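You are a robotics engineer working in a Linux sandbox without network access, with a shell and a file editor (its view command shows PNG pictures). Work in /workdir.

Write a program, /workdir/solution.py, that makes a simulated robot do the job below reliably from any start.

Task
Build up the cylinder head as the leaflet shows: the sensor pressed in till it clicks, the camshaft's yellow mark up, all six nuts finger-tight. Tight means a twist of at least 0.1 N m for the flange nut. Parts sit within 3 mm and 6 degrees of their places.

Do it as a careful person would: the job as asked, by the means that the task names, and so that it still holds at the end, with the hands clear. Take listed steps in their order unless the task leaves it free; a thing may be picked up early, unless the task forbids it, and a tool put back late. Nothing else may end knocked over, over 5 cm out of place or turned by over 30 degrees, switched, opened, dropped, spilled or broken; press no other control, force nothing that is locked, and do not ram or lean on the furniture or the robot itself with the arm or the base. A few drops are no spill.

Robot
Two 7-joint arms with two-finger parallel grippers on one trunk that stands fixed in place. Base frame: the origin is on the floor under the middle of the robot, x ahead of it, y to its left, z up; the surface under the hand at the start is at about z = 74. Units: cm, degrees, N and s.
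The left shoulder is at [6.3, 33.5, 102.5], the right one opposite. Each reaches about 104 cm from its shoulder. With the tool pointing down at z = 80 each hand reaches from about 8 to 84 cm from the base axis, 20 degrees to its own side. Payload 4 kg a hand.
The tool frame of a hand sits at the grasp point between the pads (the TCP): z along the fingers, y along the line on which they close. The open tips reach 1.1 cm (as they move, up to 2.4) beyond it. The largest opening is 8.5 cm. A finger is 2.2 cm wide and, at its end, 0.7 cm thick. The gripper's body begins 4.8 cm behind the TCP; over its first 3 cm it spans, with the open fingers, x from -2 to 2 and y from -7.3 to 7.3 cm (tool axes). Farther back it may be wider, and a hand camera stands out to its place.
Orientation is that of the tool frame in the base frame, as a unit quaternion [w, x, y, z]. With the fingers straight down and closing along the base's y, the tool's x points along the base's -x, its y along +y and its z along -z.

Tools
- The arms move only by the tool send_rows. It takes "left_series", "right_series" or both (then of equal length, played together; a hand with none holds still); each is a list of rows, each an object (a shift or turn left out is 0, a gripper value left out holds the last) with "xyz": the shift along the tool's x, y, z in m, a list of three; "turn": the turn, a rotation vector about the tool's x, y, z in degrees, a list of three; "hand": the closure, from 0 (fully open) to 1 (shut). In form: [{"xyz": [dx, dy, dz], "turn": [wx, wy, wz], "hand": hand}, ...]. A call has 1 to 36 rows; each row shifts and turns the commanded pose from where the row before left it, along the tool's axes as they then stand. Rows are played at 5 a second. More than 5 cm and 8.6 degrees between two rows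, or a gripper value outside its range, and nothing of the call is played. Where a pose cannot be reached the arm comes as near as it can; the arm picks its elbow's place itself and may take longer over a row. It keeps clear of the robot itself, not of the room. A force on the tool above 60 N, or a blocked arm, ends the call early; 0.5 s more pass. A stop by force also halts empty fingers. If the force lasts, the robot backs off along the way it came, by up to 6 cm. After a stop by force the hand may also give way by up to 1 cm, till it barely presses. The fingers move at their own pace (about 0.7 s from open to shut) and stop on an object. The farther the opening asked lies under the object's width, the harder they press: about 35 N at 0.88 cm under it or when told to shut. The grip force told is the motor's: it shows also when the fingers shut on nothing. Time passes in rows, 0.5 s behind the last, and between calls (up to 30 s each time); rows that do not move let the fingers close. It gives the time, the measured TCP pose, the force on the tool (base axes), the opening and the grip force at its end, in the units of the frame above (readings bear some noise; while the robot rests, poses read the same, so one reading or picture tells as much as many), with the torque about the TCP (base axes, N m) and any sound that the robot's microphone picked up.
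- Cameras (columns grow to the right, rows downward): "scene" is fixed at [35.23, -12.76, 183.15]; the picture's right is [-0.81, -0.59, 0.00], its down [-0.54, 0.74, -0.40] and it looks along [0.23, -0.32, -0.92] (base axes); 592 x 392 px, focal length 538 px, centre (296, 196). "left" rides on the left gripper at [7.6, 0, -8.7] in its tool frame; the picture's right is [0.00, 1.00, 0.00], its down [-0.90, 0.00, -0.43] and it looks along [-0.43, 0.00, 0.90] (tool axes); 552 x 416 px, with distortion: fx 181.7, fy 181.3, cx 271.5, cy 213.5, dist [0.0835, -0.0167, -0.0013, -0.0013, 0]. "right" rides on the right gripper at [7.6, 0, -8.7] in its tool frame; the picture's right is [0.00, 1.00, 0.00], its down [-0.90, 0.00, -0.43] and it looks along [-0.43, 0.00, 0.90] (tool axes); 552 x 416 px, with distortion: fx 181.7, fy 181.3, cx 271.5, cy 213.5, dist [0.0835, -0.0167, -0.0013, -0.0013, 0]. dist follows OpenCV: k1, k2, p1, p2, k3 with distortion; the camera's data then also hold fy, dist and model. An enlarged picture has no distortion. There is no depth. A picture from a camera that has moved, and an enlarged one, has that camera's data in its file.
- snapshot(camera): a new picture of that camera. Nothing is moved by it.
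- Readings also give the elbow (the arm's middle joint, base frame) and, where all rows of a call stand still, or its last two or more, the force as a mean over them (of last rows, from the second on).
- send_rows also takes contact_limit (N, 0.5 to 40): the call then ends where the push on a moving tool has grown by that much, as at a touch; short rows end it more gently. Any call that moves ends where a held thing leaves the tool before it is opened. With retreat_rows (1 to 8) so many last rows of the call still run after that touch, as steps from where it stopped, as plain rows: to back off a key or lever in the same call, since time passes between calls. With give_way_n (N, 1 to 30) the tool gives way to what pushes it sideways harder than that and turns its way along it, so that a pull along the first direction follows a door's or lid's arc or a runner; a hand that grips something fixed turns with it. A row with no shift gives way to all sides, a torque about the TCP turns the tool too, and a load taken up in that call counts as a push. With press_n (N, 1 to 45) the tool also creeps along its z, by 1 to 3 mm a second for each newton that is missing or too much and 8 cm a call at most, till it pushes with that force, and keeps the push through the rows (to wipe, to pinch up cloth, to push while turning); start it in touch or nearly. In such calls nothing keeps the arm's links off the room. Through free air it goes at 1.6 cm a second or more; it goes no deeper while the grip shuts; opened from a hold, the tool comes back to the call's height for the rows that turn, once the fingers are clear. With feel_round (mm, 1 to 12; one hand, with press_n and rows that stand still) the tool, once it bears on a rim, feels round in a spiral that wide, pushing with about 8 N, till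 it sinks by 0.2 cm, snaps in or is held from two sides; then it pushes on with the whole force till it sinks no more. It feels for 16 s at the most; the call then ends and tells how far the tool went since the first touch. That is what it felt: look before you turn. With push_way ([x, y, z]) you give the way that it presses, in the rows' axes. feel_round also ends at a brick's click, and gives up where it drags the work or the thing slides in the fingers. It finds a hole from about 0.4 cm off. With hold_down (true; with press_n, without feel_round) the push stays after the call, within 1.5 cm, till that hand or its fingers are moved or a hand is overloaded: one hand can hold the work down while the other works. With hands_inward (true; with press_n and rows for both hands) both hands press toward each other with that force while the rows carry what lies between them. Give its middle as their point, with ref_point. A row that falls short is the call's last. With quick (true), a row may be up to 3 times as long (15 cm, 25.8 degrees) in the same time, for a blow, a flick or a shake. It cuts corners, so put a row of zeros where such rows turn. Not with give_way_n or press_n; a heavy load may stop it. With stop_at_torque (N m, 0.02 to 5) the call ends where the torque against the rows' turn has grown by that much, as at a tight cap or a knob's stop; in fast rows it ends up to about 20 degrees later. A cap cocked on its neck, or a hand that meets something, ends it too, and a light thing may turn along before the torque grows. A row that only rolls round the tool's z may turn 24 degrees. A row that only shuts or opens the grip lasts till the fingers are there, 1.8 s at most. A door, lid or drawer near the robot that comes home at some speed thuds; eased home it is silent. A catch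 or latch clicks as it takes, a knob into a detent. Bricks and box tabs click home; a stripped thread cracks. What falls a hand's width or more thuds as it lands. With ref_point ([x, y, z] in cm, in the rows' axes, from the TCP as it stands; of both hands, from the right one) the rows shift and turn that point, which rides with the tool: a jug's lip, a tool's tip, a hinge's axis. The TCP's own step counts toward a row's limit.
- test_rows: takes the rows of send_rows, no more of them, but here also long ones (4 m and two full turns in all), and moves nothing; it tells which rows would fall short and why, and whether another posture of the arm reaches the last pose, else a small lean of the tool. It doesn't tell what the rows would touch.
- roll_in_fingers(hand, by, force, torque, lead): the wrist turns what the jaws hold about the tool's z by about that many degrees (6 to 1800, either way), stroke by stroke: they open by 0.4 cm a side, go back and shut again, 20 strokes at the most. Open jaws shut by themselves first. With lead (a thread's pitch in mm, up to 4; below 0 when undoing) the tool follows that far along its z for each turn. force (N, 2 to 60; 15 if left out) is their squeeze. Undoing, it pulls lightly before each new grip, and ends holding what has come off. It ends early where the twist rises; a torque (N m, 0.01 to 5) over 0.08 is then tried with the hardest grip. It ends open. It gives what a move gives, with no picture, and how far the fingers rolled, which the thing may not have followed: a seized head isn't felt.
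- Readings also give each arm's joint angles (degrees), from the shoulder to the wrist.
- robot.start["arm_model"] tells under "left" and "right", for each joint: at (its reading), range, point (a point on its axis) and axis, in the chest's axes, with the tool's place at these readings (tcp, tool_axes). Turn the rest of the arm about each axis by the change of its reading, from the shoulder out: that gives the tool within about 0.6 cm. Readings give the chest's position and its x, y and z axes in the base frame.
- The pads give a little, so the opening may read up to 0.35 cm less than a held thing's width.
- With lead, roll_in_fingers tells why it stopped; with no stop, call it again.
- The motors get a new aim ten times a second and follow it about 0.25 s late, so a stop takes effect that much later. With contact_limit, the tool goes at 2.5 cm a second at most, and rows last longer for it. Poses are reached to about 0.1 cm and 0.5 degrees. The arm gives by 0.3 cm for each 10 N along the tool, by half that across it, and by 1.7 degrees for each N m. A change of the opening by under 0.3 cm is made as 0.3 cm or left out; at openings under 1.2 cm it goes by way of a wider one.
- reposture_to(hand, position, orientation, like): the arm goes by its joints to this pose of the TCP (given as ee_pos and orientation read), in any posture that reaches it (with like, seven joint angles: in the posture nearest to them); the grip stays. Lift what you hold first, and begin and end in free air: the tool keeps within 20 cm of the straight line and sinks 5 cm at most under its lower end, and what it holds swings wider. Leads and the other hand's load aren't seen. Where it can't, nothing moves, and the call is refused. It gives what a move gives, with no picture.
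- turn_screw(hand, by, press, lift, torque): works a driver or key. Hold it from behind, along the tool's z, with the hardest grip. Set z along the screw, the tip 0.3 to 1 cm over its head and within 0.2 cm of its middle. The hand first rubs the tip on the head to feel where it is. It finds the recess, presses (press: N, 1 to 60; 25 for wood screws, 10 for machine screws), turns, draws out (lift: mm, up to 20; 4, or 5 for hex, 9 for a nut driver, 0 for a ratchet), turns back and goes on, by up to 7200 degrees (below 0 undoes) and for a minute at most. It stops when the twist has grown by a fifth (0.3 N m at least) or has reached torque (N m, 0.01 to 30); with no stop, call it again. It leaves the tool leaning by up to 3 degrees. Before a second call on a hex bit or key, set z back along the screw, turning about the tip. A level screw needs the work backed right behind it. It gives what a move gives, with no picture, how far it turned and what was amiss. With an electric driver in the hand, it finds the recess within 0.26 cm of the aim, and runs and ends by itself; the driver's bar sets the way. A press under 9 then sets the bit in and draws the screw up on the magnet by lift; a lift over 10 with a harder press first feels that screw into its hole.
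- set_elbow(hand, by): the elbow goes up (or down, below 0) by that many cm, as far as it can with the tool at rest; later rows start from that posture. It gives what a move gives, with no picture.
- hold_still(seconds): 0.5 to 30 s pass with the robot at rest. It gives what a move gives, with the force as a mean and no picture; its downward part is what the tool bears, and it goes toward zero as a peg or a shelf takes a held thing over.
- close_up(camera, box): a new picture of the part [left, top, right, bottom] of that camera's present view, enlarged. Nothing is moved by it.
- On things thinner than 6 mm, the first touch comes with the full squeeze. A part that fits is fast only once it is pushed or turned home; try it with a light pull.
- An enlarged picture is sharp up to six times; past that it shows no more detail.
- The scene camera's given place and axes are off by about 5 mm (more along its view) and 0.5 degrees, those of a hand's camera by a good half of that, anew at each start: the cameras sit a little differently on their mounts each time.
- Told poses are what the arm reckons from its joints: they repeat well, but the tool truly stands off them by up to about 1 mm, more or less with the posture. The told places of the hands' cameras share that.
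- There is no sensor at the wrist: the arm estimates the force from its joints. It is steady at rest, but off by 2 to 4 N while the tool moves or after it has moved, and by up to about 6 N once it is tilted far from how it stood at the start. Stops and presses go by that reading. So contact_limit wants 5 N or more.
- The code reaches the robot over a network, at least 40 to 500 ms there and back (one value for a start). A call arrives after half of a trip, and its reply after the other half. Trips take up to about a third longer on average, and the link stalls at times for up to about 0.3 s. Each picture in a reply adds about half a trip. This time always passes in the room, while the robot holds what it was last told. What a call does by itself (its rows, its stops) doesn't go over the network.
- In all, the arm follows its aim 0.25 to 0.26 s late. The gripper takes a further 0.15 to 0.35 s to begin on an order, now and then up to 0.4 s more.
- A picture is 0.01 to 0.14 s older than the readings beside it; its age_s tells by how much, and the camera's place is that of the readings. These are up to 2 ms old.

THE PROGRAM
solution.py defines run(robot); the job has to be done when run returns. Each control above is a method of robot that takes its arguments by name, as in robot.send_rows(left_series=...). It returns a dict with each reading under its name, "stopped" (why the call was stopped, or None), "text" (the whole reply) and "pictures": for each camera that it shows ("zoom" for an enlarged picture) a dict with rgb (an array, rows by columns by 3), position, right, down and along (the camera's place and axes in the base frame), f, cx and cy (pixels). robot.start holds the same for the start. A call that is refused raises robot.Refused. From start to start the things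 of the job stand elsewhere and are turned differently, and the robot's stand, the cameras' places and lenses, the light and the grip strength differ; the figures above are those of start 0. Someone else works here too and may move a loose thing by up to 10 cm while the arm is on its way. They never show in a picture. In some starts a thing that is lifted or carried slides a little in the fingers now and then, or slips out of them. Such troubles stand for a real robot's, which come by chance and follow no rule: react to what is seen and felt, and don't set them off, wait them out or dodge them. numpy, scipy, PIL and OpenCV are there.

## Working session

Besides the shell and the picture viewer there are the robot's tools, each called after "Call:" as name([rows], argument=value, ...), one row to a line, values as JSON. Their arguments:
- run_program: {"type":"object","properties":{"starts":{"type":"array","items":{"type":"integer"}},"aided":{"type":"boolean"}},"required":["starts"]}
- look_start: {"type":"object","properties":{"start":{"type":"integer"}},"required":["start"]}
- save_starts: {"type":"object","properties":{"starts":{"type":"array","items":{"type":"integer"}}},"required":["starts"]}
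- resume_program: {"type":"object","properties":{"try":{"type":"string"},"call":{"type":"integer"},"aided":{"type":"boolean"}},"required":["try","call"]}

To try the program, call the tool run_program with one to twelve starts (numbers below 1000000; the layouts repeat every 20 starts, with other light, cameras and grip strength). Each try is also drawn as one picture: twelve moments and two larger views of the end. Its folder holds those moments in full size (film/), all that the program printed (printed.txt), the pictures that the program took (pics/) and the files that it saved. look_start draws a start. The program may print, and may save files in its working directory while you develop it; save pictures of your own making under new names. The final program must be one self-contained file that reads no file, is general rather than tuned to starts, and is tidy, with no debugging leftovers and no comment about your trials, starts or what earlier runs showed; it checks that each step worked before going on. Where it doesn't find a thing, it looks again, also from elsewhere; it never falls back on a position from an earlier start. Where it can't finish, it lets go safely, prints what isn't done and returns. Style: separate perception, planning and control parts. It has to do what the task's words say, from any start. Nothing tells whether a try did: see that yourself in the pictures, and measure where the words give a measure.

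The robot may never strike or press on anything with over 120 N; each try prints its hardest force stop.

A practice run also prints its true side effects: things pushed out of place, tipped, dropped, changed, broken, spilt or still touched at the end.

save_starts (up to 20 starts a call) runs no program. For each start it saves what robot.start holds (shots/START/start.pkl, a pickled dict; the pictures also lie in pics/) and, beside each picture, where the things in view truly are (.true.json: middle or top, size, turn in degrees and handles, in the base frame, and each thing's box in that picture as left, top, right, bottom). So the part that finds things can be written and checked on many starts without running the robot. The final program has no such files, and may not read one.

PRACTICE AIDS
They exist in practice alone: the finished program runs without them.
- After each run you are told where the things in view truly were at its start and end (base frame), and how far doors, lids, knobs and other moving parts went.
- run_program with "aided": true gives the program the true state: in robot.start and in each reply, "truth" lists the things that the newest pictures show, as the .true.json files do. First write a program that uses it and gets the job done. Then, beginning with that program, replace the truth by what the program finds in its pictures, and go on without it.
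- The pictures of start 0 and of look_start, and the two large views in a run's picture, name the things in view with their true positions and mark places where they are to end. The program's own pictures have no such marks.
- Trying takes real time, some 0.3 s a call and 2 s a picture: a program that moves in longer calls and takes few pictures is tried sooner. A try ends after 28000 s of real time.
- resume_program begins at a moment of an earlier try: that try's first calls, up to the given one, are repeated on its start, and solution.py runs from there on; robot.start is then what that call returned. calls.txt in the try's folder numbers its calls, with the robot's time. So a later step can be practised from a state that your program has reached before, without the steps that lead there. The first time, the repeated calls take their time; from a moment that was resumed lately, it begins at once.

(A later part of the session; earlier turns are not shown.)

```bash
cd /workdir && cat src/35_routes.py src/40_arm.py
```

```text
# ======================================================================================
# Planning: the ways between poses, and where to look from
# ======================================================================================

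def arched(heights):
    """The lowest arch over the heights: it rises and falls but once, without dents."""
    index = np.arange(len(heights))
    first, last, here = index[:, None, None], index[:, None], index
    share = (here - first) / np.maximum(last - first, 1)
    chords = heights[first] * (1 - share) + heights[last] * share
    return np.where((first <= here) & (here <= last), chords, 0).max((0, 1))


def route(reach, relief, skin, start, goal, twist):
    """Three legs from start to goal: straight up, across above the tops, and straight down."""
    line = reach.swing(start, goal, twist)
    rises = np.zeros(len(line))
    for _ in range(4):
        poses = np.array([reach.leaned_in(pose) for pose in raised(line, rises[:, None] * Z)])
        lack = 2.0 - relief.widened(1.6).clearance(poses, skin)
        if lack.max() < 0.3:
            break
        rises = arched(rises + np.maximum(lack, 0))
    return [start, poses[0]], poses, [poses[-1], reach.leaned_in(goal)]


def paced(poses, stride=4.7, sweep=8.2):
    """Poses along the same way, a row apart, with a gentle start and end."""
    steps = np.array([step_between(a, b) for a, b in zip(poses, poses[1:])])
    lengths = np.maximum(np.linalg.norm(steps[:, :3], axis=1) / stride,
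                         np.linalg.norm(steps[:, 3:], axis=1) / sweep) + 1e-9
    marks = np.r_[0, np.cumsum(lengths)]
    speeds = np.ones(int(np.ceil(marks[-1] + 1)) if marks[-1] > 0.5 else 1)
    speeds[[0, -1]] = 0.5
    result = []
    for mark in np.cumsum(speeds) / speeds.sum() * marks[-1]:
        index = min(np.searchsorted(marks, mark, "right") - 1, len(steps) - 1)
        result.append(poses[index] @ nudge(steps[index] * (mark - marks[index]) / lengths[index]))
    return result


def lookout(reach, scene, thing, near, shunned=()):
    """The tool's pose, not far from `near`, from which the camera best sees the thing; or None."""
    target, nearest = thing.middle, 17 + 1.1 * thing.kind.radius
    slopes = [(0, 0), *((slant, yaw) for slant in (18, 30, 48) for yaw in range(0, 360, 30))]
    sights = np.array([turn(Z, yaw) @ turn(Y, 180 - slant) for slant, yaw in slopes])
    points = thing.skin[np.linspace(0, len(thing.kind.skin) - 1, 30, dtype=int)]
    screen, costs, poses = scene.screen(but=thing), [], []
    for sight, (slant, _) in zip(sights, slopes):
        enter, leave = screen.crossings(points, unit(target - nearest * sight[:3, 2] - points), 0.1)
        hidden = np.mean(np.any((leave > enter) & (enter > 0), 1))
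        again = sum(angle_between(sight[:3, 2], target - eye) < 25 for eye in shunned)
        for further in (0, 8, 20):
            for roll in range(0, 360, 30):
                poses.append(moved(sight, target) @ turn(Z, roll) @ shift(z=-nearest - further)
                             @ turn(Y, 15) @ shift(*-CAMERA_MOUNT[:3, 3]))
                costs.append(5 * hidden + ((slant - 26) / 30) ** 2 + further / 12 + 2 * again)
    poses = np.array(poses)
    costs += reach.strain(poses) + np.linalg.norm(poses[:, :3, 3] - near[:3, 3], axis=1) / 40
    costs += (3 - np.einsum("nij,ij->n", poses[:, :3, :3], near[:3, :3])) / 5
    order = np.argsort(costs)[:min(200, np.isfinite(costs).sum())]
    clear = scene.relief().widened(1.6).clearance(poses[order], GRIPPER_SKIN) > 1.5
    return poses[order[clear][0]] if clear.any() else None


# ======================================================================================
# Control: the arms
# ======================================================================================

TOUCH = 6.0                 # the force that counts as a touch


class Trouble(Exception):
    """A step did not go as planned."""


def closure(opening):
    return float(np.clip(1 - opening / FULL_OPENING, 0, 1))


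class Arm:
    """One arm with its gripper and its camera."""

    MOST_ROWS = 36

    def __init__(self, robot, side):
        self.robot, self.side = robot, side
        self.load = None        # the part that it holds, posed in the tool's frame
        self.sounds = []
        self.reach = Reach(robot.start, side)
        self.note(robot.start)
        self.lens = robot.start["pictures"][side]
        self.told_mount = self.mount = inverse(self.pose) @ camera_pose(self.lens)

    def note(self, reply):
        """Takes over the readings of a reply."""
        self.reply = reply
        w, x, y, z = self.read("orientation")
        self.pose = pose_of(Rotation.from_quat([x, y, z, w]).as_matrix(), self.read("ee_pos"))
        self.opening = float(np.clip(self.read("width"), 0, FULL_OPENING))
        self.twist = self.reach.sign * self.read("joint angles")[6]
        self.sounds += [reply["heard"]] if reply.get("heard") else []
        if self.opening < 0.5:
            self.load = None

    def read(self, name):
        return self.reply[f"{self.side}_{name}"]

    def call(self, control, **arguments):
        """Works one of the robot's controls. It tells why that was cut short or refused, or None."""
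        try:
            self.note(control(**arguments))
        except self.robot.Refused as refusal:
            return str(refusal)
        return self.reply["stopped"]

    def send(self, rows, **options):
        return self.call(self.robot.send_rows, **{f"{self.side}_series": rows}, **options)

    def follow(self, poses, opening=None, **options):
        """Takes the tool through the poses, one row for each. It tells why it stopped, or None."""
        steps = [step_between(a, b) for a, b in zip([self.pose, *poses], poses)]
        rows = [{"xyz": (step[:3] / 100).tolist(), "turn": step[3:].tolist()} for step in steps] + [{}]
        if opening is not None:
            rows[0]["hand"] = closure(opening)
        for first in range(0, len(rows), self.MOST_ROWS):
            stop = self.send(rows[first:first + self.MOST_ROWS], **options)
            if stop:
                return stop
        return None

    def move(self, *poses):
        return self.follow(paced([self.pose, *map(self.reach.leaned_in, poses)]))

    def feel(self, *poses, stride=0.5):
        """Moves slowly through the poses until the tool touches something."""
        self.follow(paced([self.pose, *map(self.reach.leaned_in, poses)], stride, 2.0), contact_limit=TOUCH)

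    def push_down(self, force, **options):
        """Presses straight down on what the tool touches."""
        self.send([{}] * 8, press_n=force, push_way=(-self.pose[2, :3]).tolist(), **options)

    def roll(self, by, lead, torque):
        """Turns what lies between the fingers, stroke by stroke. It tells why that stopped, or None."""
        return self.call(self.robot.roll_in_fingers, hand=self.side, by=by, lead=lead, torque=torque)

    def grip(self, opening):
        self.send([{"hand": closure(opening)}])

    def close_up(self, target, scale):
        """A picture of the target with about so many pixels for each cm, as far as the camera can."""
        lens, size = self.lens, np.array(self.lens["rgb"].shape[1::-1])
        local = carry(inverse(self.pose @ self.mount), target)
        local[2] = max(local[2], 0.5 * np.linalg.norm(local))
        matrix = np.array([[lens["f"], 0, lens["cx"]], [0, lens["fy"], lens["cy"]], [0, 0, 1]])
        pixel = cv2.projectPoints(local[None], np.zeros(3), np.zeros(3), matrix, np.array(lens["dist"]))[0].ravel()
        half = size / 2 / np.clip(scale * local[2] / lens["f"], 1.15, 6)
        pixel = np.clip(pixel, half, size - half)
        box = [int(value) for value in (*(pixel - half), *(pixel + half))]
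        picture = self.robot.close_up(camera=self.side, box=box)["pictures"]["zoom"]
        self.pose = camera_pose(picture) @ inverse(self.told_mount)
        return picture

    def view(self, target, scale):
        picture = self.close_up(target, scale)
        return View(picture, self.pose @ self.mount, join(fingers(self.opening), PALM).at(self.pose))

    def calibrate(self):
        """Finds out how the camera sits on the tool, from the open fingers."""
        if self.mount is self.told_mount:
            mount = true_mount(self.close_up(carry(self.pose, -0.5 * Z), 33), self.told_mount)
            self.mount = self.mount if mount is None else mount
```

```bash
cd /workdir && cat src/50_job.py
```

```text
# ======================================================================================
# Control: looking round, and handling the parts
# ======================================================================================

NUT_TRAVEL = 0.7            # from where a nut rests on its thread down to the cap
THREAD_LEAD = 1.25          # mm
NUT_TORQUE = 0.2            # N m
MOST_MISHAPS = 25


class Fitter:
    """The two arms at the bench. One of them works while the other is parked."""

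    def __init__(self, robot):
        self.robot = robot
        self.arms = {side: Arm(robot, side) for side in ("left", "right")}
        self.arm, self.scene, self.failures = self.arms["right"], None, []

    def planner(self):
        return Planner(self.scene, {side: arm.reach for side, arm in self.arms.items()}, self.failures)

    def travel(self, goal, opening=None):
        """Takes the working arm over all that is known to the goal."""
        arm, load = self.arm, self.arm.load
        pace = (3.0, 5.0) if load and load.kind is CAMSHAFT else ()
        for _ in range(3):
            if self.scene is None:
                legs = [[arm.reach.leaned_in(pose) for pose in arm.reach.swing(arm.pose, goal, arm.twist)]]
            else:
                skin = np.vstack([GRIPPER_SKIN, *([load.skin[::3]] if load else [])])
                legs = route(arm.reach, self.scene.relief(), skin, arm.pose, goal, arm.twist)
            stop = arm.follow([pose for leg in legs for pose in paced(leg, *pace)], opening)
            if stop or arm.load is not load:
                raise Trouble(stop or f"the {load.kind.name} has slipped out")
            distance, angle = gap_between(arm.pose, legs[-1][-1])
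            if distance < 0.6 and angle < 2.5:
                return
        raise Trouble("the arm did not get where it was sent")

    def park(self):
        if gap_between(self.arm.pose, self.arm.reach.parking())[0] > 2:
            self.travel(self.arm.reach.parking(), FULL_OPENING)

    def use(self, side):
        if side != self.arm.side:
            self.park()
            self.arm = self.arms[side]
        return self.arm

    # --- Looking

    def overlook(self, target, height):
        """Brings a camera high over the target."""
        side = min(self.arms, key=lambda side: self.arms[side].reach.viewpoint(target, height)[1] + (side != self.arm.side))
        self.travel(self.use(side).reach.viewpoint(target, height)[0], FULL_OPENING)
        self.arm.calibrate()

    def first_views(self):
        """Views in which to look for the head."""
        for pictures in (self.robot.snapshot(camera="scene")["pictures"], self.robot.start["pictures"]):
            yield View(pictures["scene"], camera_pose(pictures["scene"]))
        for bearing in (0, -40, 40, -70, 70):
            target = carry(turn(Z, bearing), (62, 0, BENCH_HEIGHT))
            self.overlook(target, 48)
            yield self.arm.view(target, 4)

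    def survey(self):
        """Finds the head and all that lies round it."""
        for self.arm in self.arms.values():
            self.arm.calibrate()
            self.park()
        for first in self.first_views():
            rough = find_head(first)
            if rough:
                break
        else:
            raise Trouble("the cylinder head is nowhere to be seen")
        self.scene = scene_from(first, rough)
        self.overlook(carry(rough.pose, 2 * Y), 38)
        view = self.arm.view(carry(rough.pose, 8 * Z), 15)
        for leeway in (0.7, 0.2):
            self.scene.head = Thing(HEAD, levelled(head_near(view, self.scene, carry(rough.pose, 8 * Z), leeway).pose))
        first.pose = self.scene.head.pose @ inverse(rough.pose) @ first.pose
        self.scene = scene_from(first, self.scene.head)
        wide = [self.sweep(x, 2) for x in (0, -34, 36)]
        for view in wide:
            self.scene.note_clutter(view)
        self.scene.lay_ground()

    def sweep(self, x, y, height=38):
        """Looks over the bench round that place of the head's frame, first widely and then closely."""
        scene, target = self.scene, carry(self.scene.head.pose, (x, y, 0))
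        self.overlook(target, height)
        wide = self.arm.view(target, 7)
        scene.note_bench(wide)
        scene.observe(wide, WOODEN_KINDS, scene.fixtures)
        scene.lay_ground()
        scene.observe(wide, (CAMSHAFT,), scene.loose)
        spots = np.array([patch.mean(0) for patch in scene.unexplained(wide, 0.5) if np.ptp(patch, axis=0).max() < 14])
        spots = [spot for spot in spots if np.linalg.norm(spot - target) < 30]
        while spots:
            group = [spot for spot in spots if np.linalg.norm(spot - spots[0]) < 13]
            view = self.arm.view((np.min(group, 0) + np.max(group, 0)) / 2, 15)
            scene.observe(view, SMALL_KINDS, scene.loose)
            spots = [spot for spot in spots[1:] if not view.holds(view.project(spot), 3.5 * view.scale(spot))]
        return wide

    def look_at(self, thing, near, shunned=()):
        """A close view of the thing, by the working arm if it can have one."""
        for side in sorted(self.arms, key=lambda side: side != self.arm.side):
            pose = lookout(self.arms[side].reach, self.scene, thing, near, shunned)
            if pose is not None:
                self.use(side)
                self.travel(pose, FULL_OPENING)
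                return self.arm.view(thing.middle, min(28, 160 / thing.kind.radius))
        raise Trouble(f"there is no view of the {thing.kind.name}")

    def look_again(self, thing, near):
        """Brings what is known of a loose part and its neighbours up to date."""
        scene, view = self.scene, self.look_at(thing, near)
        scene.observe(view, SMALL_KINDS if thing.kind in SMALL_KINDS else (thing.kind,), scene.loose, thing)

    def search(self, kind):
        """Looks over the bench, from ever new places, until a loose part of that kind turns up."""
        for x, y in ((0, -9), (0, 14), (-30, -6), (-30, 16), (32, -6), (32, 16), (-52, 4), (54, 4), (-17, 0), (17, 0)):
            self.sweep(x, y, 32)
            if any(thing.kind is kind for thing in self.scene.loose):
                return
        raise Trouble(f"no further {kind.name} is to be seen")

    # --- Taking and putting

    def choose(self, seats):
        """The next transfer, planned on a fresh look at its part."""
        kind, seen = seats[0].kind, []
        for _ in range(8):
            things = [thing for thing in self.scene.loose if thing.kind is kind]
            transfer = things and self.planner().next_transfer(
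                [thing for thing in things if thing in seen] or things, seats, self.arm.side)
            if transfer and transfer.thing in seen:
                return transfer
            if transfer:
                self.use(transfer.side)
                place = transfer.thing.middle
                self.look_again(transfer.thing, transfer.pick)
                seen = [thing for thing in self.scene.loose if np.linalg.norm(thing.middle - place) < 3]
            elif seen:
                seen = []
            elif things:
                raise Trouble(f"there is no way to take the {kind.name}")
            else:
                self.search(kind)
        raise Trouble(f"no {kind.name} stays to be taken")

    def take(self, transfer):
        """Grips the part, after a last look from just above it, and lifts it."""
        arm, thing = self.use(transfer.side), transfer.thing
        hold, back = inverse(transfer.pick) @ thing.pose, way_in(transfer.pick)
        self.failures.append(transfer.pick)
        self.travel(moved(transfer.pick, 2 * back + Z), self.planner().widest_opening(transfer))
        pose = lying_pose(arm.view(carry(transfer.pick, 2 * Z), 35), self.scene, thing)
        if pose is None:
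            raise Trouble(f"the {thing.kind.name} is not where it was")
        pick = pose @ inverse(hold)
        arm.feel(moved(pick, 2 * back), moved(pick, 0.6 * back))
        arm.feel(pick)
        if gap_between(arm.pose, pick)[0] > 0.3:
            raise Trouble(f"the fingers met something on their way to the {thing.kind.name}")
        arm.grip(0)
        if not -0.4 < arm.opening - transfer.width < 0.25:
            raise Trouble(f"the fingers did not close on the {thing.kind.name}")
        slide = step_between(arm.pose, pick) * [1, 0, 1, 0, 1, 0]
        arm.load = Thing(thing.kind, nudge(slide) @ hold)
        self.scene.loose.remove(thing)
        if arm.move(moved(arm.pose, HOVER * Z)) or not arm.load:
            raise Trouble(f"the {thing.kind.name} did not come up")
        self.failures.pop()

    def lower(self, place, goal):
        """Lowers the held part to its goal. It tells whether the part got near enough to be let go."""
        arm, hold = self.arm, self.arm.load.pose

        def height():
            return (arm.pose @ hold)[2, 3] - place.pose[2, 3]

        tool, rise = goal @ inverse(hold), goal[2, 3] - place.pose[2, 3]
        arm.feel(moved(tool, (place.entry + 0.4 - rise) * Z))
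        arm.feel(moved(tool, -0.2 * Z * (rise < 0.1)), stride=0.3)
        if height() > place.drop + 0.28 and place.entry and place.kind not in (FOLLOWER, CAMSHAFT):
            arm.push_down(10, feel_round=3)
        return height() < place.drop + 0.28

    def put(self, place, goal, seats):
        """Brings the held part to its goal and lets it go. If it slides in the fingers, it may go elsewhere."""
        arm, scene = self.arm, self.scene
        for _ in range(4):
            above = place.entry + 1.2 - (goal[2, 3] - place.pose[2, 3])
            self.travel(moved(goal, above * Z) @ inverse(arm.load.pose))
            view = arm.view(carry(arm.pose, arm.load.middle), min(45, 170 / place.kind.radius))
            arm.load, has_slid = held_pose(view, arm.pose, arm.load)
            if has_slid:
                place, goal = self.place_for_load(seats)
                continue
            head = head_near(view, scene, goal[:3, 3], 0.1, arm.load.body.at(arm.pose)).pose
            if self.lower(place, head @ inverse(scene.head.pose) @ goal if place in seats else goal):
                break
            if arm.move(moved(arm.pose, 1.5 * Z)) or not arm.load:
                raise Trouble(f"the {place.kind.name} has slipped out")
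        else:
            raise Trouble(f"the {place.kind.name} does not go into its place")
        self.let_go(place.kind.play)
        place.thing = Thing(place.kind, moved(goal, (place.pose[2, 3] - goal[2, 3]) * Z))
        (scene.fitted if place in seats else scene.loose).append(place.thing)
        return place

    def place_for_load(self, seats):
        arm = self.arm
        found = self.planner().resting_place(arm.side, arm.load, arm.opening, seats)
        if found is None:
            raise Trouble(f"there is no place to set the {arm.load.kind.name} down")
        return found

    def let_go(self, play):
        arm = self.arm
        arm.load = None
        arm.grip(arm.opening + play)
        backed = moved(arm.pose, 2 * way_in(arm.pose))
        arm.move(backed, moved(backed, 2 * Z))

    def back_off(self):
        """Takes the tool up and away from whatever went wrong."""
        arm = self.arm
        arm.send([{}] * 4)
        if arm.load:
            arm.move(moved(arm.pose, HOVER * Z))
        else:
            self.let_go(1.0 if arm.read("gripper_force") > 5 else 0.0)

    # --- Making sure of a fitted part

    def inspect(self, seat):
        """How much too high the part stands in its seat. One that sits askew counts as loose again."""
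        thing, eyes = seat.thing, []
        for _ in range(3):
            view = self.look_at(thing, self.arm.pose, eyes)
            seen = seated_pose(view, self.scene, thing)
            eyes.append(view.eye)
            off = step_between(thing.pose, seen.pose)
            askew = np.linalg.norm(off[:2]) > 0.22 or np.linalg.norm(off[3:5 if thing.kind.turns > 2 else 6]) > 4
            if seen.support > 0.55 and not askew:
                thing.pose = thing.pose @ turn(Z, off[5] * (thing.kind is NUT))
                return off[2]
            if seen.support > 0.55 and len(eyes) > 1:
                self.scene.loose.append(seen)
                break
        self.scene.fitted.remove(thing)
        seat.thing = None
        raise Trouble(f"the {thing.kind.name} does not sit in its place")

    def come_down_on(self, thing, height, width, yaws):
        """Brings the fingertips straight down to that height on the thing, or till they touch."""
        found = self.planner().upright_tool(thing, height, width, yaws)
        if found is None:
            raise Trouble(f"the {thing.kind.name} cannot be reached from above")
        arm, tool = self.use(found[0]), found[1]
        self.travel(moved(tool, 2.5 * Z), 2 * width)
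        arm.feel(moved(tool, 0.6 * Z))
        arm.feel(tool, stride=0.3)
        return arm

    def press(self, thing):
        """Presses the thing down with the shut fingers, harder and harder. It tells whether it clicked."""
        arm = self.come_down_on(thing, thing.kind.body.points[:, 2].max(), 0.0, range(0, 360, 15))
        arm.sounds.clear()
        for force in (20, 32, 45):
            if not arm.sounds:
                arm.push_down(force)
        arm.move(moved(arm.pose, HOVER * Z))
        return bool(arm.sounds)

    def screw_down(self, nut, bottom):
        """Turns the nut down to that height with the fingers. It tells whether the twist came to what is asked."""
        arm = self.come_down_on(nut, 0.35, 1.3, heading(nut.pose[:3, 0]) + np.arange(0, 360, 60))
        stop = None
        while not stop and carry(arm.pose, fingertip(1.3) * Z)[2] > bottom + 0.2:
            stop = arm.roll(900, THREAD_LEAD, NUT_TORQUE)
        arm.move(moved(arm.pose, HOVER * Z))
        nut.pose = moved(nut.pose, (bottom - nut.pose[2, 3]) * Z)
        return bool(stop) and "torque" in stop

    def secure(self, seat):
        """Checks a part that has been put in, and presses or screws it home where it has to be."""
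        thing, proud = seat.thing, self.inspect(seat)
        for _ in range(3):
            if thing.kind is NUT:
                thing.pose = moved(thing.pose, max(proud, 0) * Z)
                tight = self.screw_down(thing, seat.pose[2, 3] - NUT_TRAVEL)
                proud = self.inspect(seat)
                seat.fast = tight and proud < 0.25
            elif thing.kind is SENSOR:
                clicked = self.press(thing)
                seat.fast = self.inspect(seat) < (0.3 if clicked else 0.12)
            elif proud < 0.25:
                return
            else:
                self.press(thing)
                proud = self.inspect(seat)
            if seat.fast:
                return
        raise Trouble(f"the {thing.kind.name} does not go home")

    # --- The job

    def build(self, steps):
        """Fills the seats step by step. After a mishap it takes stock and goes on."""
        doubtful, scenes_of_mishaps, mishaps = [], [], 0
        while True:
            empty = next(filter(None, ([seat for seat in step if not seat.thing] for step in steps)), [])
            doubtful = [seat for seat in doubtful if seat.thing]
            try:
                if self.arm.load:
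                    self.put(*self.place_for_load([]), [])
                elif scenes_of_mishaps:
                    self.sweep(*carry(inverse(self.scene.head.pose), scenes_of_mishaps.pop())[:2], 32)
                elif doubtful:
                    self.secure(doubtful[0])
                    doubtful.pop(0)
                elif empty:
                    transfer = self.choose(empty)
                    self.take(transfer)
                    place = self.put(transfer.seat, transfer.goal, empty)
                    if place in empty:
                        doubtful = [place] + [seat for seat in exposed(steps) if len(empty) == 1 and seat is not place]
                else:
                    return
            except Trouble as trouble:
                mishaps += 1
                print(f"Mishap: {trouble}.")
                scenes_of_mishaps, doubtful = [self.arm.pose[:3, 3]], exposed(steps)
                self.back_off()
                if mishaps >= MOST_MISHAPS:
                    raise

    def stand_clear(self):
        """Sets down what is still held, and parks the working arm."""
        for action in (lambda: self.arm.load and self.put(*self.place_for_load([]), []), self.park):
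            try:
                action()
            except Trouble:
                self.back_off()


def exposed(steps):
    """The filled seats whose parts could still be knocked out, and put back."""
    covers = {ADJUSTER: FOLLOWER, FOLLOWER: CAMSHAFT, CAMSHAFT: CAP, CAP: NUT}
    filled = [seat for step in steps for seat in step if seat.thing]
    return [seat for seat in filled if not seat.fast and all(other.kind is not covers.get(seat.kind) for other in filled)]


def scene_from(view, head):
    scene = Scene(head)
    scene.note_bench(view)
    leaflet = find_leaflet(view, head)
    scene.fixtures += [leaflet] if leaflet else []
    scene.lay_ground()
    return scene


def levelled(pose):
    return moved(turn(Z, heading(pose[:3, 0])), (*pose[:2, 3], BENCH_HEIGHT))


def seats_in(head):
    """The seats in the order of the leaflet's steps."""
    def seat(kind, place, drop, entry):
        return Seat(kind, head @ shift(*place), drop, entry)

    return ([seat(ADJUSTER, (x, BORE_Y, 5.0), 1.2, 2.2) for x in VALVE_X],
            [seat(FOLLOWER, (x, 0, 8.2), 0, 0.5) for x in VALVE_X],
            [seat(SENSOR, (*BOSS, BOSS_TOP), 0.7, 1.65)],
            [seat(CAMSHAFT, (0, 0, CAM_AXIS), 0, 4.5)],
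            [seat(CAP, (x, 0, CAM_AXIS), 1.5, 2.95) for x in TOWER_X],
            [seat(NUT, (x, y, 13.8), 0, 0.45) for x in TOWER_X for y in both(STUD_Y)])


def run(robot):
    fitter, steps = Fitter(robot), seats_in(np.eye(4))
    try:
        fitter.survey()
        steps = seats_in(fitter.scene.head.pose)
        fitter.build(steps)
    except Trouble as trouble:
        undone = [seat.kind.name for step in steps for seat in step
                  if not seat.thing or (seat.kind in (SENSOR, NUT) and not seat.fast)]
        print(f"Giving up: {trouble}. Not done:", ", ".join(f"{undone.count(name)} x {name}" for name in dict.fromkeys(undone)))
    fitter.stand_clear()
```

```bash
cd /workdir && cat hook.py dv.py a9.py t4.py t5.py t3.py ed.py build.sh stub.py; ls runs runs/019* | head -80
```

```text
"""dev: logging hooks round lib (log.txt, views.pkl in the run folder)"""
import os
os.environ['OMP_NUM_THREADS']=os.environ['OPENBLAS_NUM_THREADS']='1'
import sys,time,pickle,traceback,inspect
import numpy as np, lib
from lib import *
cv2.setNumThreads(1)
np.set_printoptions(suppress=True,linewidth=200)
S=dict(n=0,t=0,f=None,truth=None)
LOG=open('log.txt','w',buffering=1); VW=open('views.pkl','wb')
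def say(*a): print(f"[{S['n']:4d} {S['t']:6.1f}]",*a,file=LOG)
def H(p):
    sc=S['f'] and S['f'].scene
    return (carry(inverse(sc.head.pose),p) if sc else np.asarray(p)).round(2).tolist()
def R(x): return np.round(x,2).tolist()
def lean(T): return round(float(angle_between(T[:3,2],-Z)))
def nm(k): return k.name.split()[-1]
def TH(t): return f"{nm(t.kind)}{H(t.middle)} up{np.round(t.pose[2,:3],2).tolist()} s{t.support:.2f}"
class Proxy:
    def __init__(s,r): s.r=r; s.start=r.start; s.Refused=r.Refused
    def __getattr__(s,name):
        def call(**kw):
            r=getattr(s.r,name)(**kw); S['n']+=1; S['t']=r.get('t',S['t']); S['truth']=r.get('truth')
            ex={k:v for k,v in r.items() if not k.startswith(('left_','right_','chest','left joints','right joints','stopped')) and k not in('text','t','pictures','truth')}
            if name not in('close_up','snapshot'):
                h=kw.get('hand') or ('left' if 'left_series' in kw else 'right'); opt={k:v for k,v in kw.items() if 'series' not in k}
                JT.append((h,r[h+'_ee_pos'],r[h+'_orientation'],r[h+'_joint angles'],r[h+'_elbow'])); ex.pop('stops so far',0); opt.pop('push_way',0)
                if (opt and 'contact_limit' not in opt) or ex or r.get('stopped') or VERB: say('   .',name[:9],h[0],len(kw.get(h+'_series',[])),opt or '',H(r[h+'_ee_pos']),'F',r[h+'_ft_force'],'w',r[h+'_width'],(r.get('stopped') or '')[:60],ex or '')
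            return r
        return call
VERB=False; JT=[]
def wrap(obj,name,after=None,before=None):
    if not hasattr(obj,name): return
    f=getattr(obj,name)
    def g(*a,**k):
        if before: before(*a,**k)
        try: r=f(*a,**k)
        except Trouble as e:
            if not getattr(e,'said',0): say('TROUBLE',name,e); e.said=1
            raise
        if after: after(r,*a,**k)
        return r
    setattr(obj,name,g)
def things(L): return [(t.kind.name,t.pose.copy(),t.support) for t in L]
def keep(v,a,*_,**__):
    sc=S['f'].scene; fr=[x.function for x in inspect.stack()[2:9] if x.function!='g']
    pickle.dump(dict(n=S['n'],png=cv2.imencode('.png',v.rgb)[1],tag=fr,side=a.side,pose=a.pose,mount=a.mount,w=a.opening,f=v.focal,c=v.centre+.5,load=a.load and things([a.load])[0],truth=S['truth'],
        scene=sc and dict(head=sc.head.pose,fixtures=things(sc.fixtures),loose=things(sc.loose),fitted=things(sc.fitted),bench=sc.bench,clutter=[c.corners for c in sc.clutter])),VW); VW.flush()
wrap(Arm,'view',keep)
wrap(Fitter,'__init__',lambda r,f,*a:S.update(f=f))
def surveyed(r,f):
    from collections import Counter
    say('SURVEY',R(f.scene.head.pose[:3,3]),round(heading(f.scene.head.pose[:3,0]),2),dict(Counter(nm(t.kind) for t in f.scene.things())),'clutter',[H(c.points.mean(0)) for c in f.scene.clutter],'cal',[a.mount is not a.told_mount for a in f.arms.values()],'cpu',round(time.process_time()))
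    sc=f.scene; pickle.dump(dict(head=sc.head.pose,fixtures=things(sc.fixtures),loose=things(sc.loose),fitted=[],bench=sc.bench,clutter=[c.corners for c in sc.clutter]),open('scene.pkl','wb'))
wrap(Fitter,'survey',surveyed)
wrap(Fitter,'take',lambda r,f,t:say('  held w',R(f.arm.opening),'F',f.arm.read('ft_force'),'M',f.arm.read('ft_torque')),
     lambda f,t:say('TAKE',t.side[0],TH(t.thing),'cost',R(t.cost),'w',t.width,'lean',lean(t.pick),lean(t.goal@inverse(t.thing.pose)@t.pick),'hold',R((inverse(t.pick)@t.thing.pose)[:3,3]),'->',H(t.goal[:3,3])))
def tr_near(p,kind):
    L=[t for t in S['truth'] or [] if t['name']==kind.name and 'centre' in t]
    return min(L,key=lambda t:np.linalg.norm(t['centre']-p)) if L else None
def held(r,v,tool,load):
    t,slid=r; b=t.kind.body.points; c=carry(t.pose,(b.min(0)+b.max(0))/2); T=tr_near(carry(tool,c),t.kind); ex=''
    if T is not None:
        d=carry(inverse(tool),T['centre'])-c
        if np.linalg.norm(d)<3: ex=f"true-fit {R(d)} tilt {T['tilt']}"
    say('  inhand',"SLID" if slid else '','s',R(t.support),R(np.r_[t.middle-load.middle,step_between(np.eye(4),t.pose@inverse(load.pose))[3:]]),ex)
wrap(lib,'held_pose',held)
wrap(lib,'lying_pose',lambda r,v,sc,t:say('  lying',None if r is None else R(np.r_[sc.head.pose[:3,:3].T@(carry(r,t.kind.middle)-t.middle),step_between(t.pose,r)[3:]]),'s',R(S['fit'].support),S['fit'].samples))
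wrap(lib,'fit_edges',lambda r,*a,**k:S.update(fit=r))
wrap(lib,'head_near',lambda r,v,sc,p,*a:say('  head s',R(r.support),r.samples,R(step_between(moved(sc.head.pose,p-sc.head.pose[:3,3]),r.pose@inverse(sc.head.pose)@moved(sc.head.pose,p-sc.head.pose[:3,3])))))
wrap(lib,'seated_pose',lambda r,v,sc,t,*a:say('  seated s',R(r.support),R(np.r_[sc.head.pose[:3,:3].T@(r.middle-t.middle),step_between(t.pose,r.pose)[3:]])))
wrap(Fitter,'lower',lambda r,f,p,g:say('  lower',r,f.arm.load and R(np.r_[f.scene.head.pose[:3,:3].T@((f.arm.pose@f.arm.load.pose)[:3,3]-g[:3,3])])))
wrap(Fitter,'put',lambda r,f,p,g,s:say('  PUT',nm(r.kind),'seat' if r in s else 'stop',H(r.pose[:3,3])))
wrap(Fitter,'sweep',lambda r,f,x,y,*a:say('  swept',R([x,y]),[TH(t) for t in f.scene.loose if np.linalg.norm(np.subtract(H(t.middle)[:2],(x,y)))<12] if a else ''))
wrap(Fitter,'look_again',lambda r,f,t,*a:say('  looked',TH(t),'=>',[TH(x) for x in f.scene.loose if np.linalg.norm(x.middle-t.middle)<3]))
for n in('travel','choose','search','press','screw_down','secure','inspect','look_at','come_down_on','place_for_load'): wrap(Fitter,n)
wrap(Fitter,'back_off',lambda r,f:say('  backed off',H(f.arm.pose[:3,3]),'load',bool(f.arm.load)))
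def main(robot,fn=None):
    t=time.time(); pickle.dump(robot.start,open('start.pkl','wb'))
    try: (fn or lib.run)(Proxy(robot))
    except Exception as e: say(traceback.format_exc()); print('EXC',repr(e))
    pickle.dump(JT,open('joints.pkl','wb'))
    say('END real',round(time.time()-t),'cpu',round(time.process_time()))
def resumed(robot,run,n):
    """a Fitter with the state that the run had at its last view before call n"""
    import dv,os,types
    L=[e for e in dv.views(run) if e['n']<=n+1]; d=dv.rundir(run)
    st=pickle.load(open(d+'/start.pkl' if os.path.exists(d+'/start.pkl') else f"/workdir/shots/{int(d.split('start')[-1])}/start.pkl",'rb'))
    now=robot.start; robot.start=st; f=Fitter(robot); S['n']=n
    for side,a in f.arms.items():
        a.note(now); m=[e['mount'] for e in L if e['side']==side]
        if m: a.mount=m[-1]
    e=L[-1]; f.arm=f.arms[e['side']]; f.scene=dv.scene_of(e['scene']); f.arm.load=e['load'] and dv.thing(e['load'])
    return f
def truth(name,near=None):
    L=[t for t in S['truth'] or [] if name in t['name']]
    return [{k:t[k] for k in('centre','yaw','tilt','foot_top_z')} for t in L if near is None or np.linalg.norm(np.subtract(t['centre'],near))<4]
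"""dev helpers on top of lib"""
import json,glob,pickle,time,sys
from lib import *
from PIL import Image
from mont import mont
def pic(f):
    c=json.load(open(f[:-4]+'.json')); c['rgb']=np.array(Image.open(f).convert('RGB')); return c
def told(c):
    U,_,V=np.linalg.svd(np.array([c['right'],c['down'],c['along']]).T); return pose_of(U@V,c['position'])
def vw(run,n,e=np.zeros(6),screen=None):
    c=pic(glob.glob(f'/workdir/runs/{run}*/pics/{n:03d}_*.png')[0]); return View(c,told(c)@nudge(e),screen)
eR=np.array([-0.015,-0.072,-0.407,-0.026,0.172,0.167])
H3=moved(turn(Z,-89.95),[65.99,1.565,74.0])
def over(v,bodies,s=1,screens=(),gamma=.7,r=.7):
    im=cv2.resize((255*(v.rgb/255.)**gamma).astype(np.uint8),None,fx=s,fy=s,interpolation=cv2.INTER_CUBIC)
    for b in bodies:
        sh=visible_outline(v,b,(v.screen,*screens))
        if not sh.any(): continue
        _,px,n=outline_in(v,b.outline[sh]); d=v.edge_distance(*px.T,n)
        for u,k in zip(px,d): cv2.circle(im,tuple((((u+.5)*s-.5)*16).astype(int)),int(16*r),(0,255,0) if k<=1.5 else (255,0,255),-1,cv2.LINE_AA,4)
    return im
def crop(im,c,r): 
    c=np.int32(c); return np.pad(im,((r,r),(r,r),(0,0)))[c[1]:c[1]+2*r,c[0]:c[0]+2*r]
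LOGS={3:'014_start3',**{s:f'015_start{s}' for s in (20,36,26,32,37,38,27)}}
def logof(s): return pickle.load(open(f'/workdir/runs/{LOGS[s]}/log.pkl','rb'))
def lv(e,mount=None,screen=True):
    m=e['mount'] if mount is None else mount
    return View(dict(rgb=e['rgb'],f=e['f'],cx=e['c'][0],cy=e['c'][1]),e['pose']@m,join(fingers(e['w']),PALM).at(e['pose']) if screen else None)

def pe(e): return dict(rgb=e['rgb'],f=e['f'],cx=e['c'][0],cy=e['c'][1])
KINDS={k.name:k for k in (*SMALL_KINDS,CAMSHAFT,HEAD,LEAFLET,*WOODEN_KINDS)}
def rundir(r): return sorted(glob.glob(f'/workdir/runs/{r}'))[0]
def views(r):
    f=open(rundir(r)+'/views.pkl','rb'); out=[]
    try:
        while 1: e=pickle.load(f); e['dir']=rundir(r); out.append(e)
    except EOFError: return out
from functools import lru_cache
@lru_cache
def picmap(d):
    ns=[int(l.split()[0]) for l in open(d+'/calls.txt') if 'close_up' in l or 'snapshot' in l]
    fs=sorted([f for f in glob.glob(d+'/pics/*.png') if '/000_' not in f],key=lambda f:int(f.split('/')[-1].split('_')[0]))
    return dict(zip(ns,fs))
def V(e):
    e=dict(e)
    e['rgb']=cv2.imdecode(e['png'],1) if 'png' in e else np.array(Image.open(picmap(e['dir'])[e['n']]).convert('RGB'))
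    return lv(e)
def thing(t): return Thing(KINDS[t[0]],t[1],t[2])
def scene_of(d):
    sc=Scene(Thing(HEAD,d['head'])); sc.fixtures+=[thing(t) for t in d['fixtures'][1:]]; sc.loose=[thing(t) for t in d['loose']]; sc.fitted=[thing(t) for t in d['fitted']]
    sc.bench=d['bench']; sc.clutter=[prism('dark',c[0,:4,:2],74,98) for c in d['clutter']]; sc.lay_ground(); return sc
from dv import *
np.set_printoptions(suppress=True,precision=2,linewidth=200)
def load(s,run='019'):
    L=views(f'{run}_start{s}'); sc=scene_of(L[-1]['scene']); st=pickle.load(open(f'runs/{run}_start{s}/start.pkl','rb'))
    return sc,{a:Reach(st,a) for a in('left','right')}
if __name__=='__main__':
  for s,k in ((1,ADJUSTER),(2,ADJUSTER),(19,ADJUSTER),(13,FOLLOWER),(15,FOLLOWER),(14,SENSOR)):
    sc,R=load(s); P=Planner(sc,R,[]); h=holds_on(k)
    seats=[x for st in seats_in(sc.head.pose) for x in st if x.kind is k and all(np.linalg.norm(f.pose[:3,3]-x.pose[:3,3])>1 for f in sc.fitted)]
    for t in sc.loose:
        if t.kind is k and t.support>.5:
            print(s,carry(inverse(sc.head.pose),t.middle),'base',t.middle)
            for side,(c,tools) in P.access(t).items():
                f=np.isfinite(c); print('  ',side,f.sum(),f.any() and (c.min().round(2),sorted(set(np.round(angle_between(tools[f,:3,2],-Z)).astype(int).tolist()))))
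            st=P.stops(k,k.rests); print('   spots',[carry(inverse(sc.head.pose),p).round(0).tolist() for p in P.free_spots(k)])
            oc=P.onward_costs(seats,st); print('   onward finite',np.isfinite(oc).sum(),len(oc),'to stop',sum(np.isfinite(P.transfer(t,x,'left').cost) for x in st))
            o=P.next_transfer([t],seats,'left'); print('   ',o and o.cost)
from t3 import *
seats_of=seats_in
if __name__=='__main__':
    for k in (*SMALL_KINDS,CAMSHAFT):
        t=time.time(); h=holds_on(k); print(k.name,len(h.costs),round(time.time()-t,1),h.costs.min().round(2),h.costs.max().round(2),len(finger_skin(h.widths[0],.7)),len(HAND_SKIN))
    for s in map(int,sys.argv[1:]):
        sc=survey(s)[0]; st=pickle.load(open(f'shots/{s%20}/start.pkl','rb')); R={a:Reach(st,a) for a in('left','right')}; side='left'; print('==',s)
        for seats in seats_of(sc.head.pose):
            while seats:
                t=time.time(); P=Planner(sc,R,[]); TH=[th for th in sc.loose if th.kind is seats[0].kind]
                o=TH and P.next_transfer(TH,seats,side)
                if not o: print('NONE',seats[0].kind.name,[(carry(inverse(sc.head.pose),x.middle).round(0),x.pose[2,:3].round(1)) for x in TH]); break
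                side=o.side; L=lambda T:round(float(angle_between(T[:3,2],-Z))); st=not any(o.seat is x for x in seats)
                if st or o.cost>3.5: print(f'{o.thing.kind.name[-8:]:8}',carry(inverse(sc.head.pose),o.thing.middle).round(0),o.thing.pose[2,:3].round(1),side[0],round(o.cost,2),o.width,L(o.pick),L(o.goal@inverse(o.thing.pose)@o.pick),step_between(o.pick,o.thing.pose)[:3].round(2),round(time.time()-t,1),st and (carry(inverse(sc.head.pose),o.goal[:3,3]).round(1),o.goal[2,:3].round(1)))
                if st: o.thing.pose=o.goal; continue
                sc.loose.remove(o.thing); sc.fitted.append(Thing(o.thing.kind,o.seat.pose)); seats[:]=[x for x in seats if x is not o.seat]
from dv import *
np.set_printoptions(suppress=True,precision=2,linewidth=200)
for k in (*SMALL_KINDS,CAMSHAFT):
    t=time.time(); h=holds_on(k); print(k.name,len(k.skin),{float(w):int((h.widths==w).sum()) for w in np.unique(h.widths)},round(time.time()-t,1),h.costs.min().round(2),h.costs.max().round(2),[len(r[0]) for r in finger_rooms(h.widths[0],k.play)],len(HAND_SKIN),len(GRIPPER_SKIN))
from dv import *
from tr import truth
B=pickle.load(open('bund.pkl','rb')); F=pickle.load(open('fing.pkl','rb'))[1]
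def cal(s,e): return lv(e,e['mount']@nudge(F[s,e['side']]))
def survey(s,pics=None):
    L=logof(s); sc=Scene(Thing(HEAD,B[s][0])); t=time.time()
    p=[e for e in L if e['tag']=='scene'][0]; v=View(p['p'],B[s][0]@inverse(p['head'])@camera_pose(p['p'])); sc.note_bench(v)
    lf=find_leaflet(v,sc.head)
    if lf: sc.fixtures.append(lf)
    W=[cal(s,e) for e in L if e['tag']=='wide']
    for v in W:
        sc.note_bench(v); sc.observe(v,WOODEN_KINDS,sc.fixtures); sc.lay_ground(); sc.observe(v,(CAMSHAFT,),sc.loose)
    t1=time.time()-t
    T=[cal(s,e) for e in L if e['tag']=='tile']
    for v in T: sc.observe(v,SMALL_KINDS,sc.loose)
    return sc,W,T,t1,time.time()-t
def report(s,sc):
    from collections import Counter
    print(s,dict(Counter(t.kind.name.split()[-1] for t in sc.things())))
    for t in truth(s%20):
        c=np.array(t.get('centre',[0,0,0])); k=[x for x in sc.loose if x.kind.name==t['name']]
        if t['name'] not in [q.name for q in (*SMALL_KINDS,CAMSHAFT)]: continue
        ce=lambda x: carry(x.pose,(-1.14,.14,-.04) if x.kind is CAMSHAFT else (x.kind.body.points.min(0)+x.kind.body.points.max(0))/2)
        m=min(k,key=lambda x:np.linalg.norm(ce(x)-c),default=None)
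        d=ce(m)-c if m else np.full(3,99)
        if np.abs(d).max()>.25: print('   off',t['name'],c,d.round(2),m and round(m.support,2))
    print('   cam',sc.one(CAMSHAFT).pose[2,:3].round(2))
    print('   low',[(t.kind.name,round(float(t.support),2),carry(inverse(sc.head.pose),t.middle).round(0).tolist()) for t in sc.things() if t.support<.65])
if __name__=='__main__':
    I=[]
    for s in map(int,sys.argv[1:]):
        sc,W,T,t1,t2=survey(s); report(s,sc); print('   time',round(t1,1),round(t2,1))
        I+=[over(v,[t.body for t in sc.things()],1,r=.5) for v in W]; pickle.dump([(t.kind.name,t.pose,t.support) for t in sc.things()],open(f'v/sc{s}.pkl','wb'))
    mont(I,'v/a.png',3,1)
def sub(f,a,b):
    f='/workdir/src/'+f if '/' not in f else f
    s=open(f).read(); assert s.count(a)==1,(f,a,s.count(a)); open(f,'w').write(s.replace(a,b))
def cut(f,a,b,new):
    f='/workdir/src/'+f if '/' not in f else f
    s=open(f).read(); i=s.index(a); j=s.index(b,i+1) if b else len(s); open(f,'w').write(s[:i]+new+s[j:])
#!/bin/bash
cd /workdir && cat src/*.py > lib.py && python3 -c "import lib" && [ "$1" = sol ] && cp lib.py solution.py
exit 0
import sys; sys.path.insert(0,'/workdir'); import hook
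def run(robot): hook.main(robot)
runs:
002_start0
003_start3
004_start3
005_start3
006_start3
007_start3
008_start3
009_start3
010_start3
011_start3
012_start3
013_start0
013_start16
013_start3
013_start4
014_start3
015_start20
015_start24
015_start26
015_start27
015_start32
015_start36
015_start37
015_start38
016_start0
016_start10
017_start10
018_start10
019_start1
019_start11
019_start13
019_start14
019_start15
019_start19
019_start2
019_start5
019_start8
019_start9

runs/019_start1:
calls.txt
film
film.png
joints.pkl
log.txt
pics
printed.txt
scene.pkl
solution.py
start.pkl
views.pkl

runs/019_start11:
calls.txt
film
film.png
joints.pkl
log.txt
pics
printed.txt
scene.pkl
solution.py
start.pkl
views.pkl

runs/019_start13:
calls.txt
film
film.png
joints.pkl
log.txt
pics
printed.txt
scene.pkl
solution.py
start.pkl
views.pkl

runs/019_start14:
```

```bash
cd /workdir && export OMP_NUM_THREADS=1 OPENBLAS_NUM_THREADS=1 && ./build.sh && time python3 t5.py && time python3 a9.py 2>&1 | cut -c1-220
```

```text
lash adjuster 165 {1.2: 1574, 3.5: 206} 0.1 0.59 2.49 [64, 384, 520, 384, 384, 324] 683 969
roller follower 354 {1.4: 3870, 1.7: 2044, 5.9: 2930} 0.8 0.6 2.82 [64, 382, 516, 382, 382, 322] 683 969
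sensor 216 {1.9: 1486, 5.2: 210} 0.1 0.69 3.14 [64, 383, 506, 383, 383, 317] 683 969
bearing cap 308 {1.8: 2164, 6.6: 2056} 0.4 0.64 3.04 [64, 372, 494, 372, 372, 311] 683 969
flange nut 76 {1.3: 174, 1.7: 786} 0.1 1.1 2.46 [64, 383, 516, 383, 383, 322] 683 969
camshaft 2593 {1.9: 1152} 0.1 1.49 4.82 [128, 549, 562, 549, 549, 409] 683 969
1 [-16.37  -8.92   0.59] base [57.17 12.9  74.59]
   left 8 (np.float64(0.91), [0, 7, 8, 15])
   right 30 (np.float64(0.82), [0, 7, 8, 15, 30, 45])
   spots [[0.0, -12.0, 0.0], [-25.0, -6.0, 1.0], [13.0, -12.0, 0.0], [44.0, -1.0, 0.0], [-48.0, 1.0, 0.0], [31.0, -1.0, 0.0]]
   onward finite 78 78 to stop 74
    8.519577673101555
2 [-17.74  -0.49   0.58] base [65.44 24.24 74.58]
   left 24 (np.float64(0.49), [0, 8, 15, 30, 45])
   right 0 False
   spots [[21.0, -10.0, 0.0], [40.0, -10.0, 0.0], [-44.0, -0.0, 0.0], [-25.0, -6.0, 1.0], [-44.0, -10.0, 0.0], [49.0, 1.0, 0.0]]
   onward finite 78 78 to stop 58
    7.158739848366238
19 [-17.94  -6.07   0.59] base [59.83  9.4  74.59]
   left 78 (np.float64(0.52), [0, 7, 8, 15, 30, 45, 60])
   right 40 (np.float64(0.93), [0, 7, 8])
   spots [[32.0, -0.0, 0.0], [0.0, -12.0, 0.0], [43.0, -3.0, 0.0], [-44.0, 2.0, 0.0], [-25.0, -6.0, 1.0], [-15.0, -12.0, 0.0]]
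   onward finite 78 78 to stop 77
    6.043999195233132
13 [-6.16 -8.89  0.8 ] base [57.04  7.7  74.8 ]
   left 65 (np.float64(0.25), [0, 8, 15, 30])
   right 65 (np.float64(0.25), [0, 8, 15, 30])
   spots [[32.0, -10.0, 0.0], [-45.0, 0.0, 0.0], [-49.0, -9.0, 0.0], [55.0, -1.0, 0.0], [-57.0, -4.0, 0.0], [1.0, -12.0, 0.0]]
   onward finite 288 288 to stop 77
    8.857212394278758
15 [-2.4  10.68  0.65] base [76.63  3.89 74.65]
   left 0 False
   right 0 False
   spots [[-43.0, 0.0, 0.0], [-47.0, -9.0, 0.0], [40.0, -3.0, 0.0], [54.0, -3.0, 0.0], [-54.0, -2.0, 0.0], [-34.0, 8.0, 0.0]]
   onward finite 288 288 to stop 0
    None
14 [-45.06   6.56   0.93] base [ 87.77 -21.94  74.93]
   left 0 False
   right 32 (np.float64(0.15), [23, 30, 38])
   spots [[-0.0, 14.0, 0.0], [10.0, 14.0, 0.0], [-10.0, 14.0, 0.0], [31.0, 8.0, 0.0], [36.0, 17.0, 0.0], [40.0, -6.0, 0.0]]
   onward finite 78 78 to stop 63
    8.043324471687262
real	0m2.603s
user	0m2.510s
sys	0m0.077s

real	1m1.898s
user	0m57.580s
sys	0m5.821s
```

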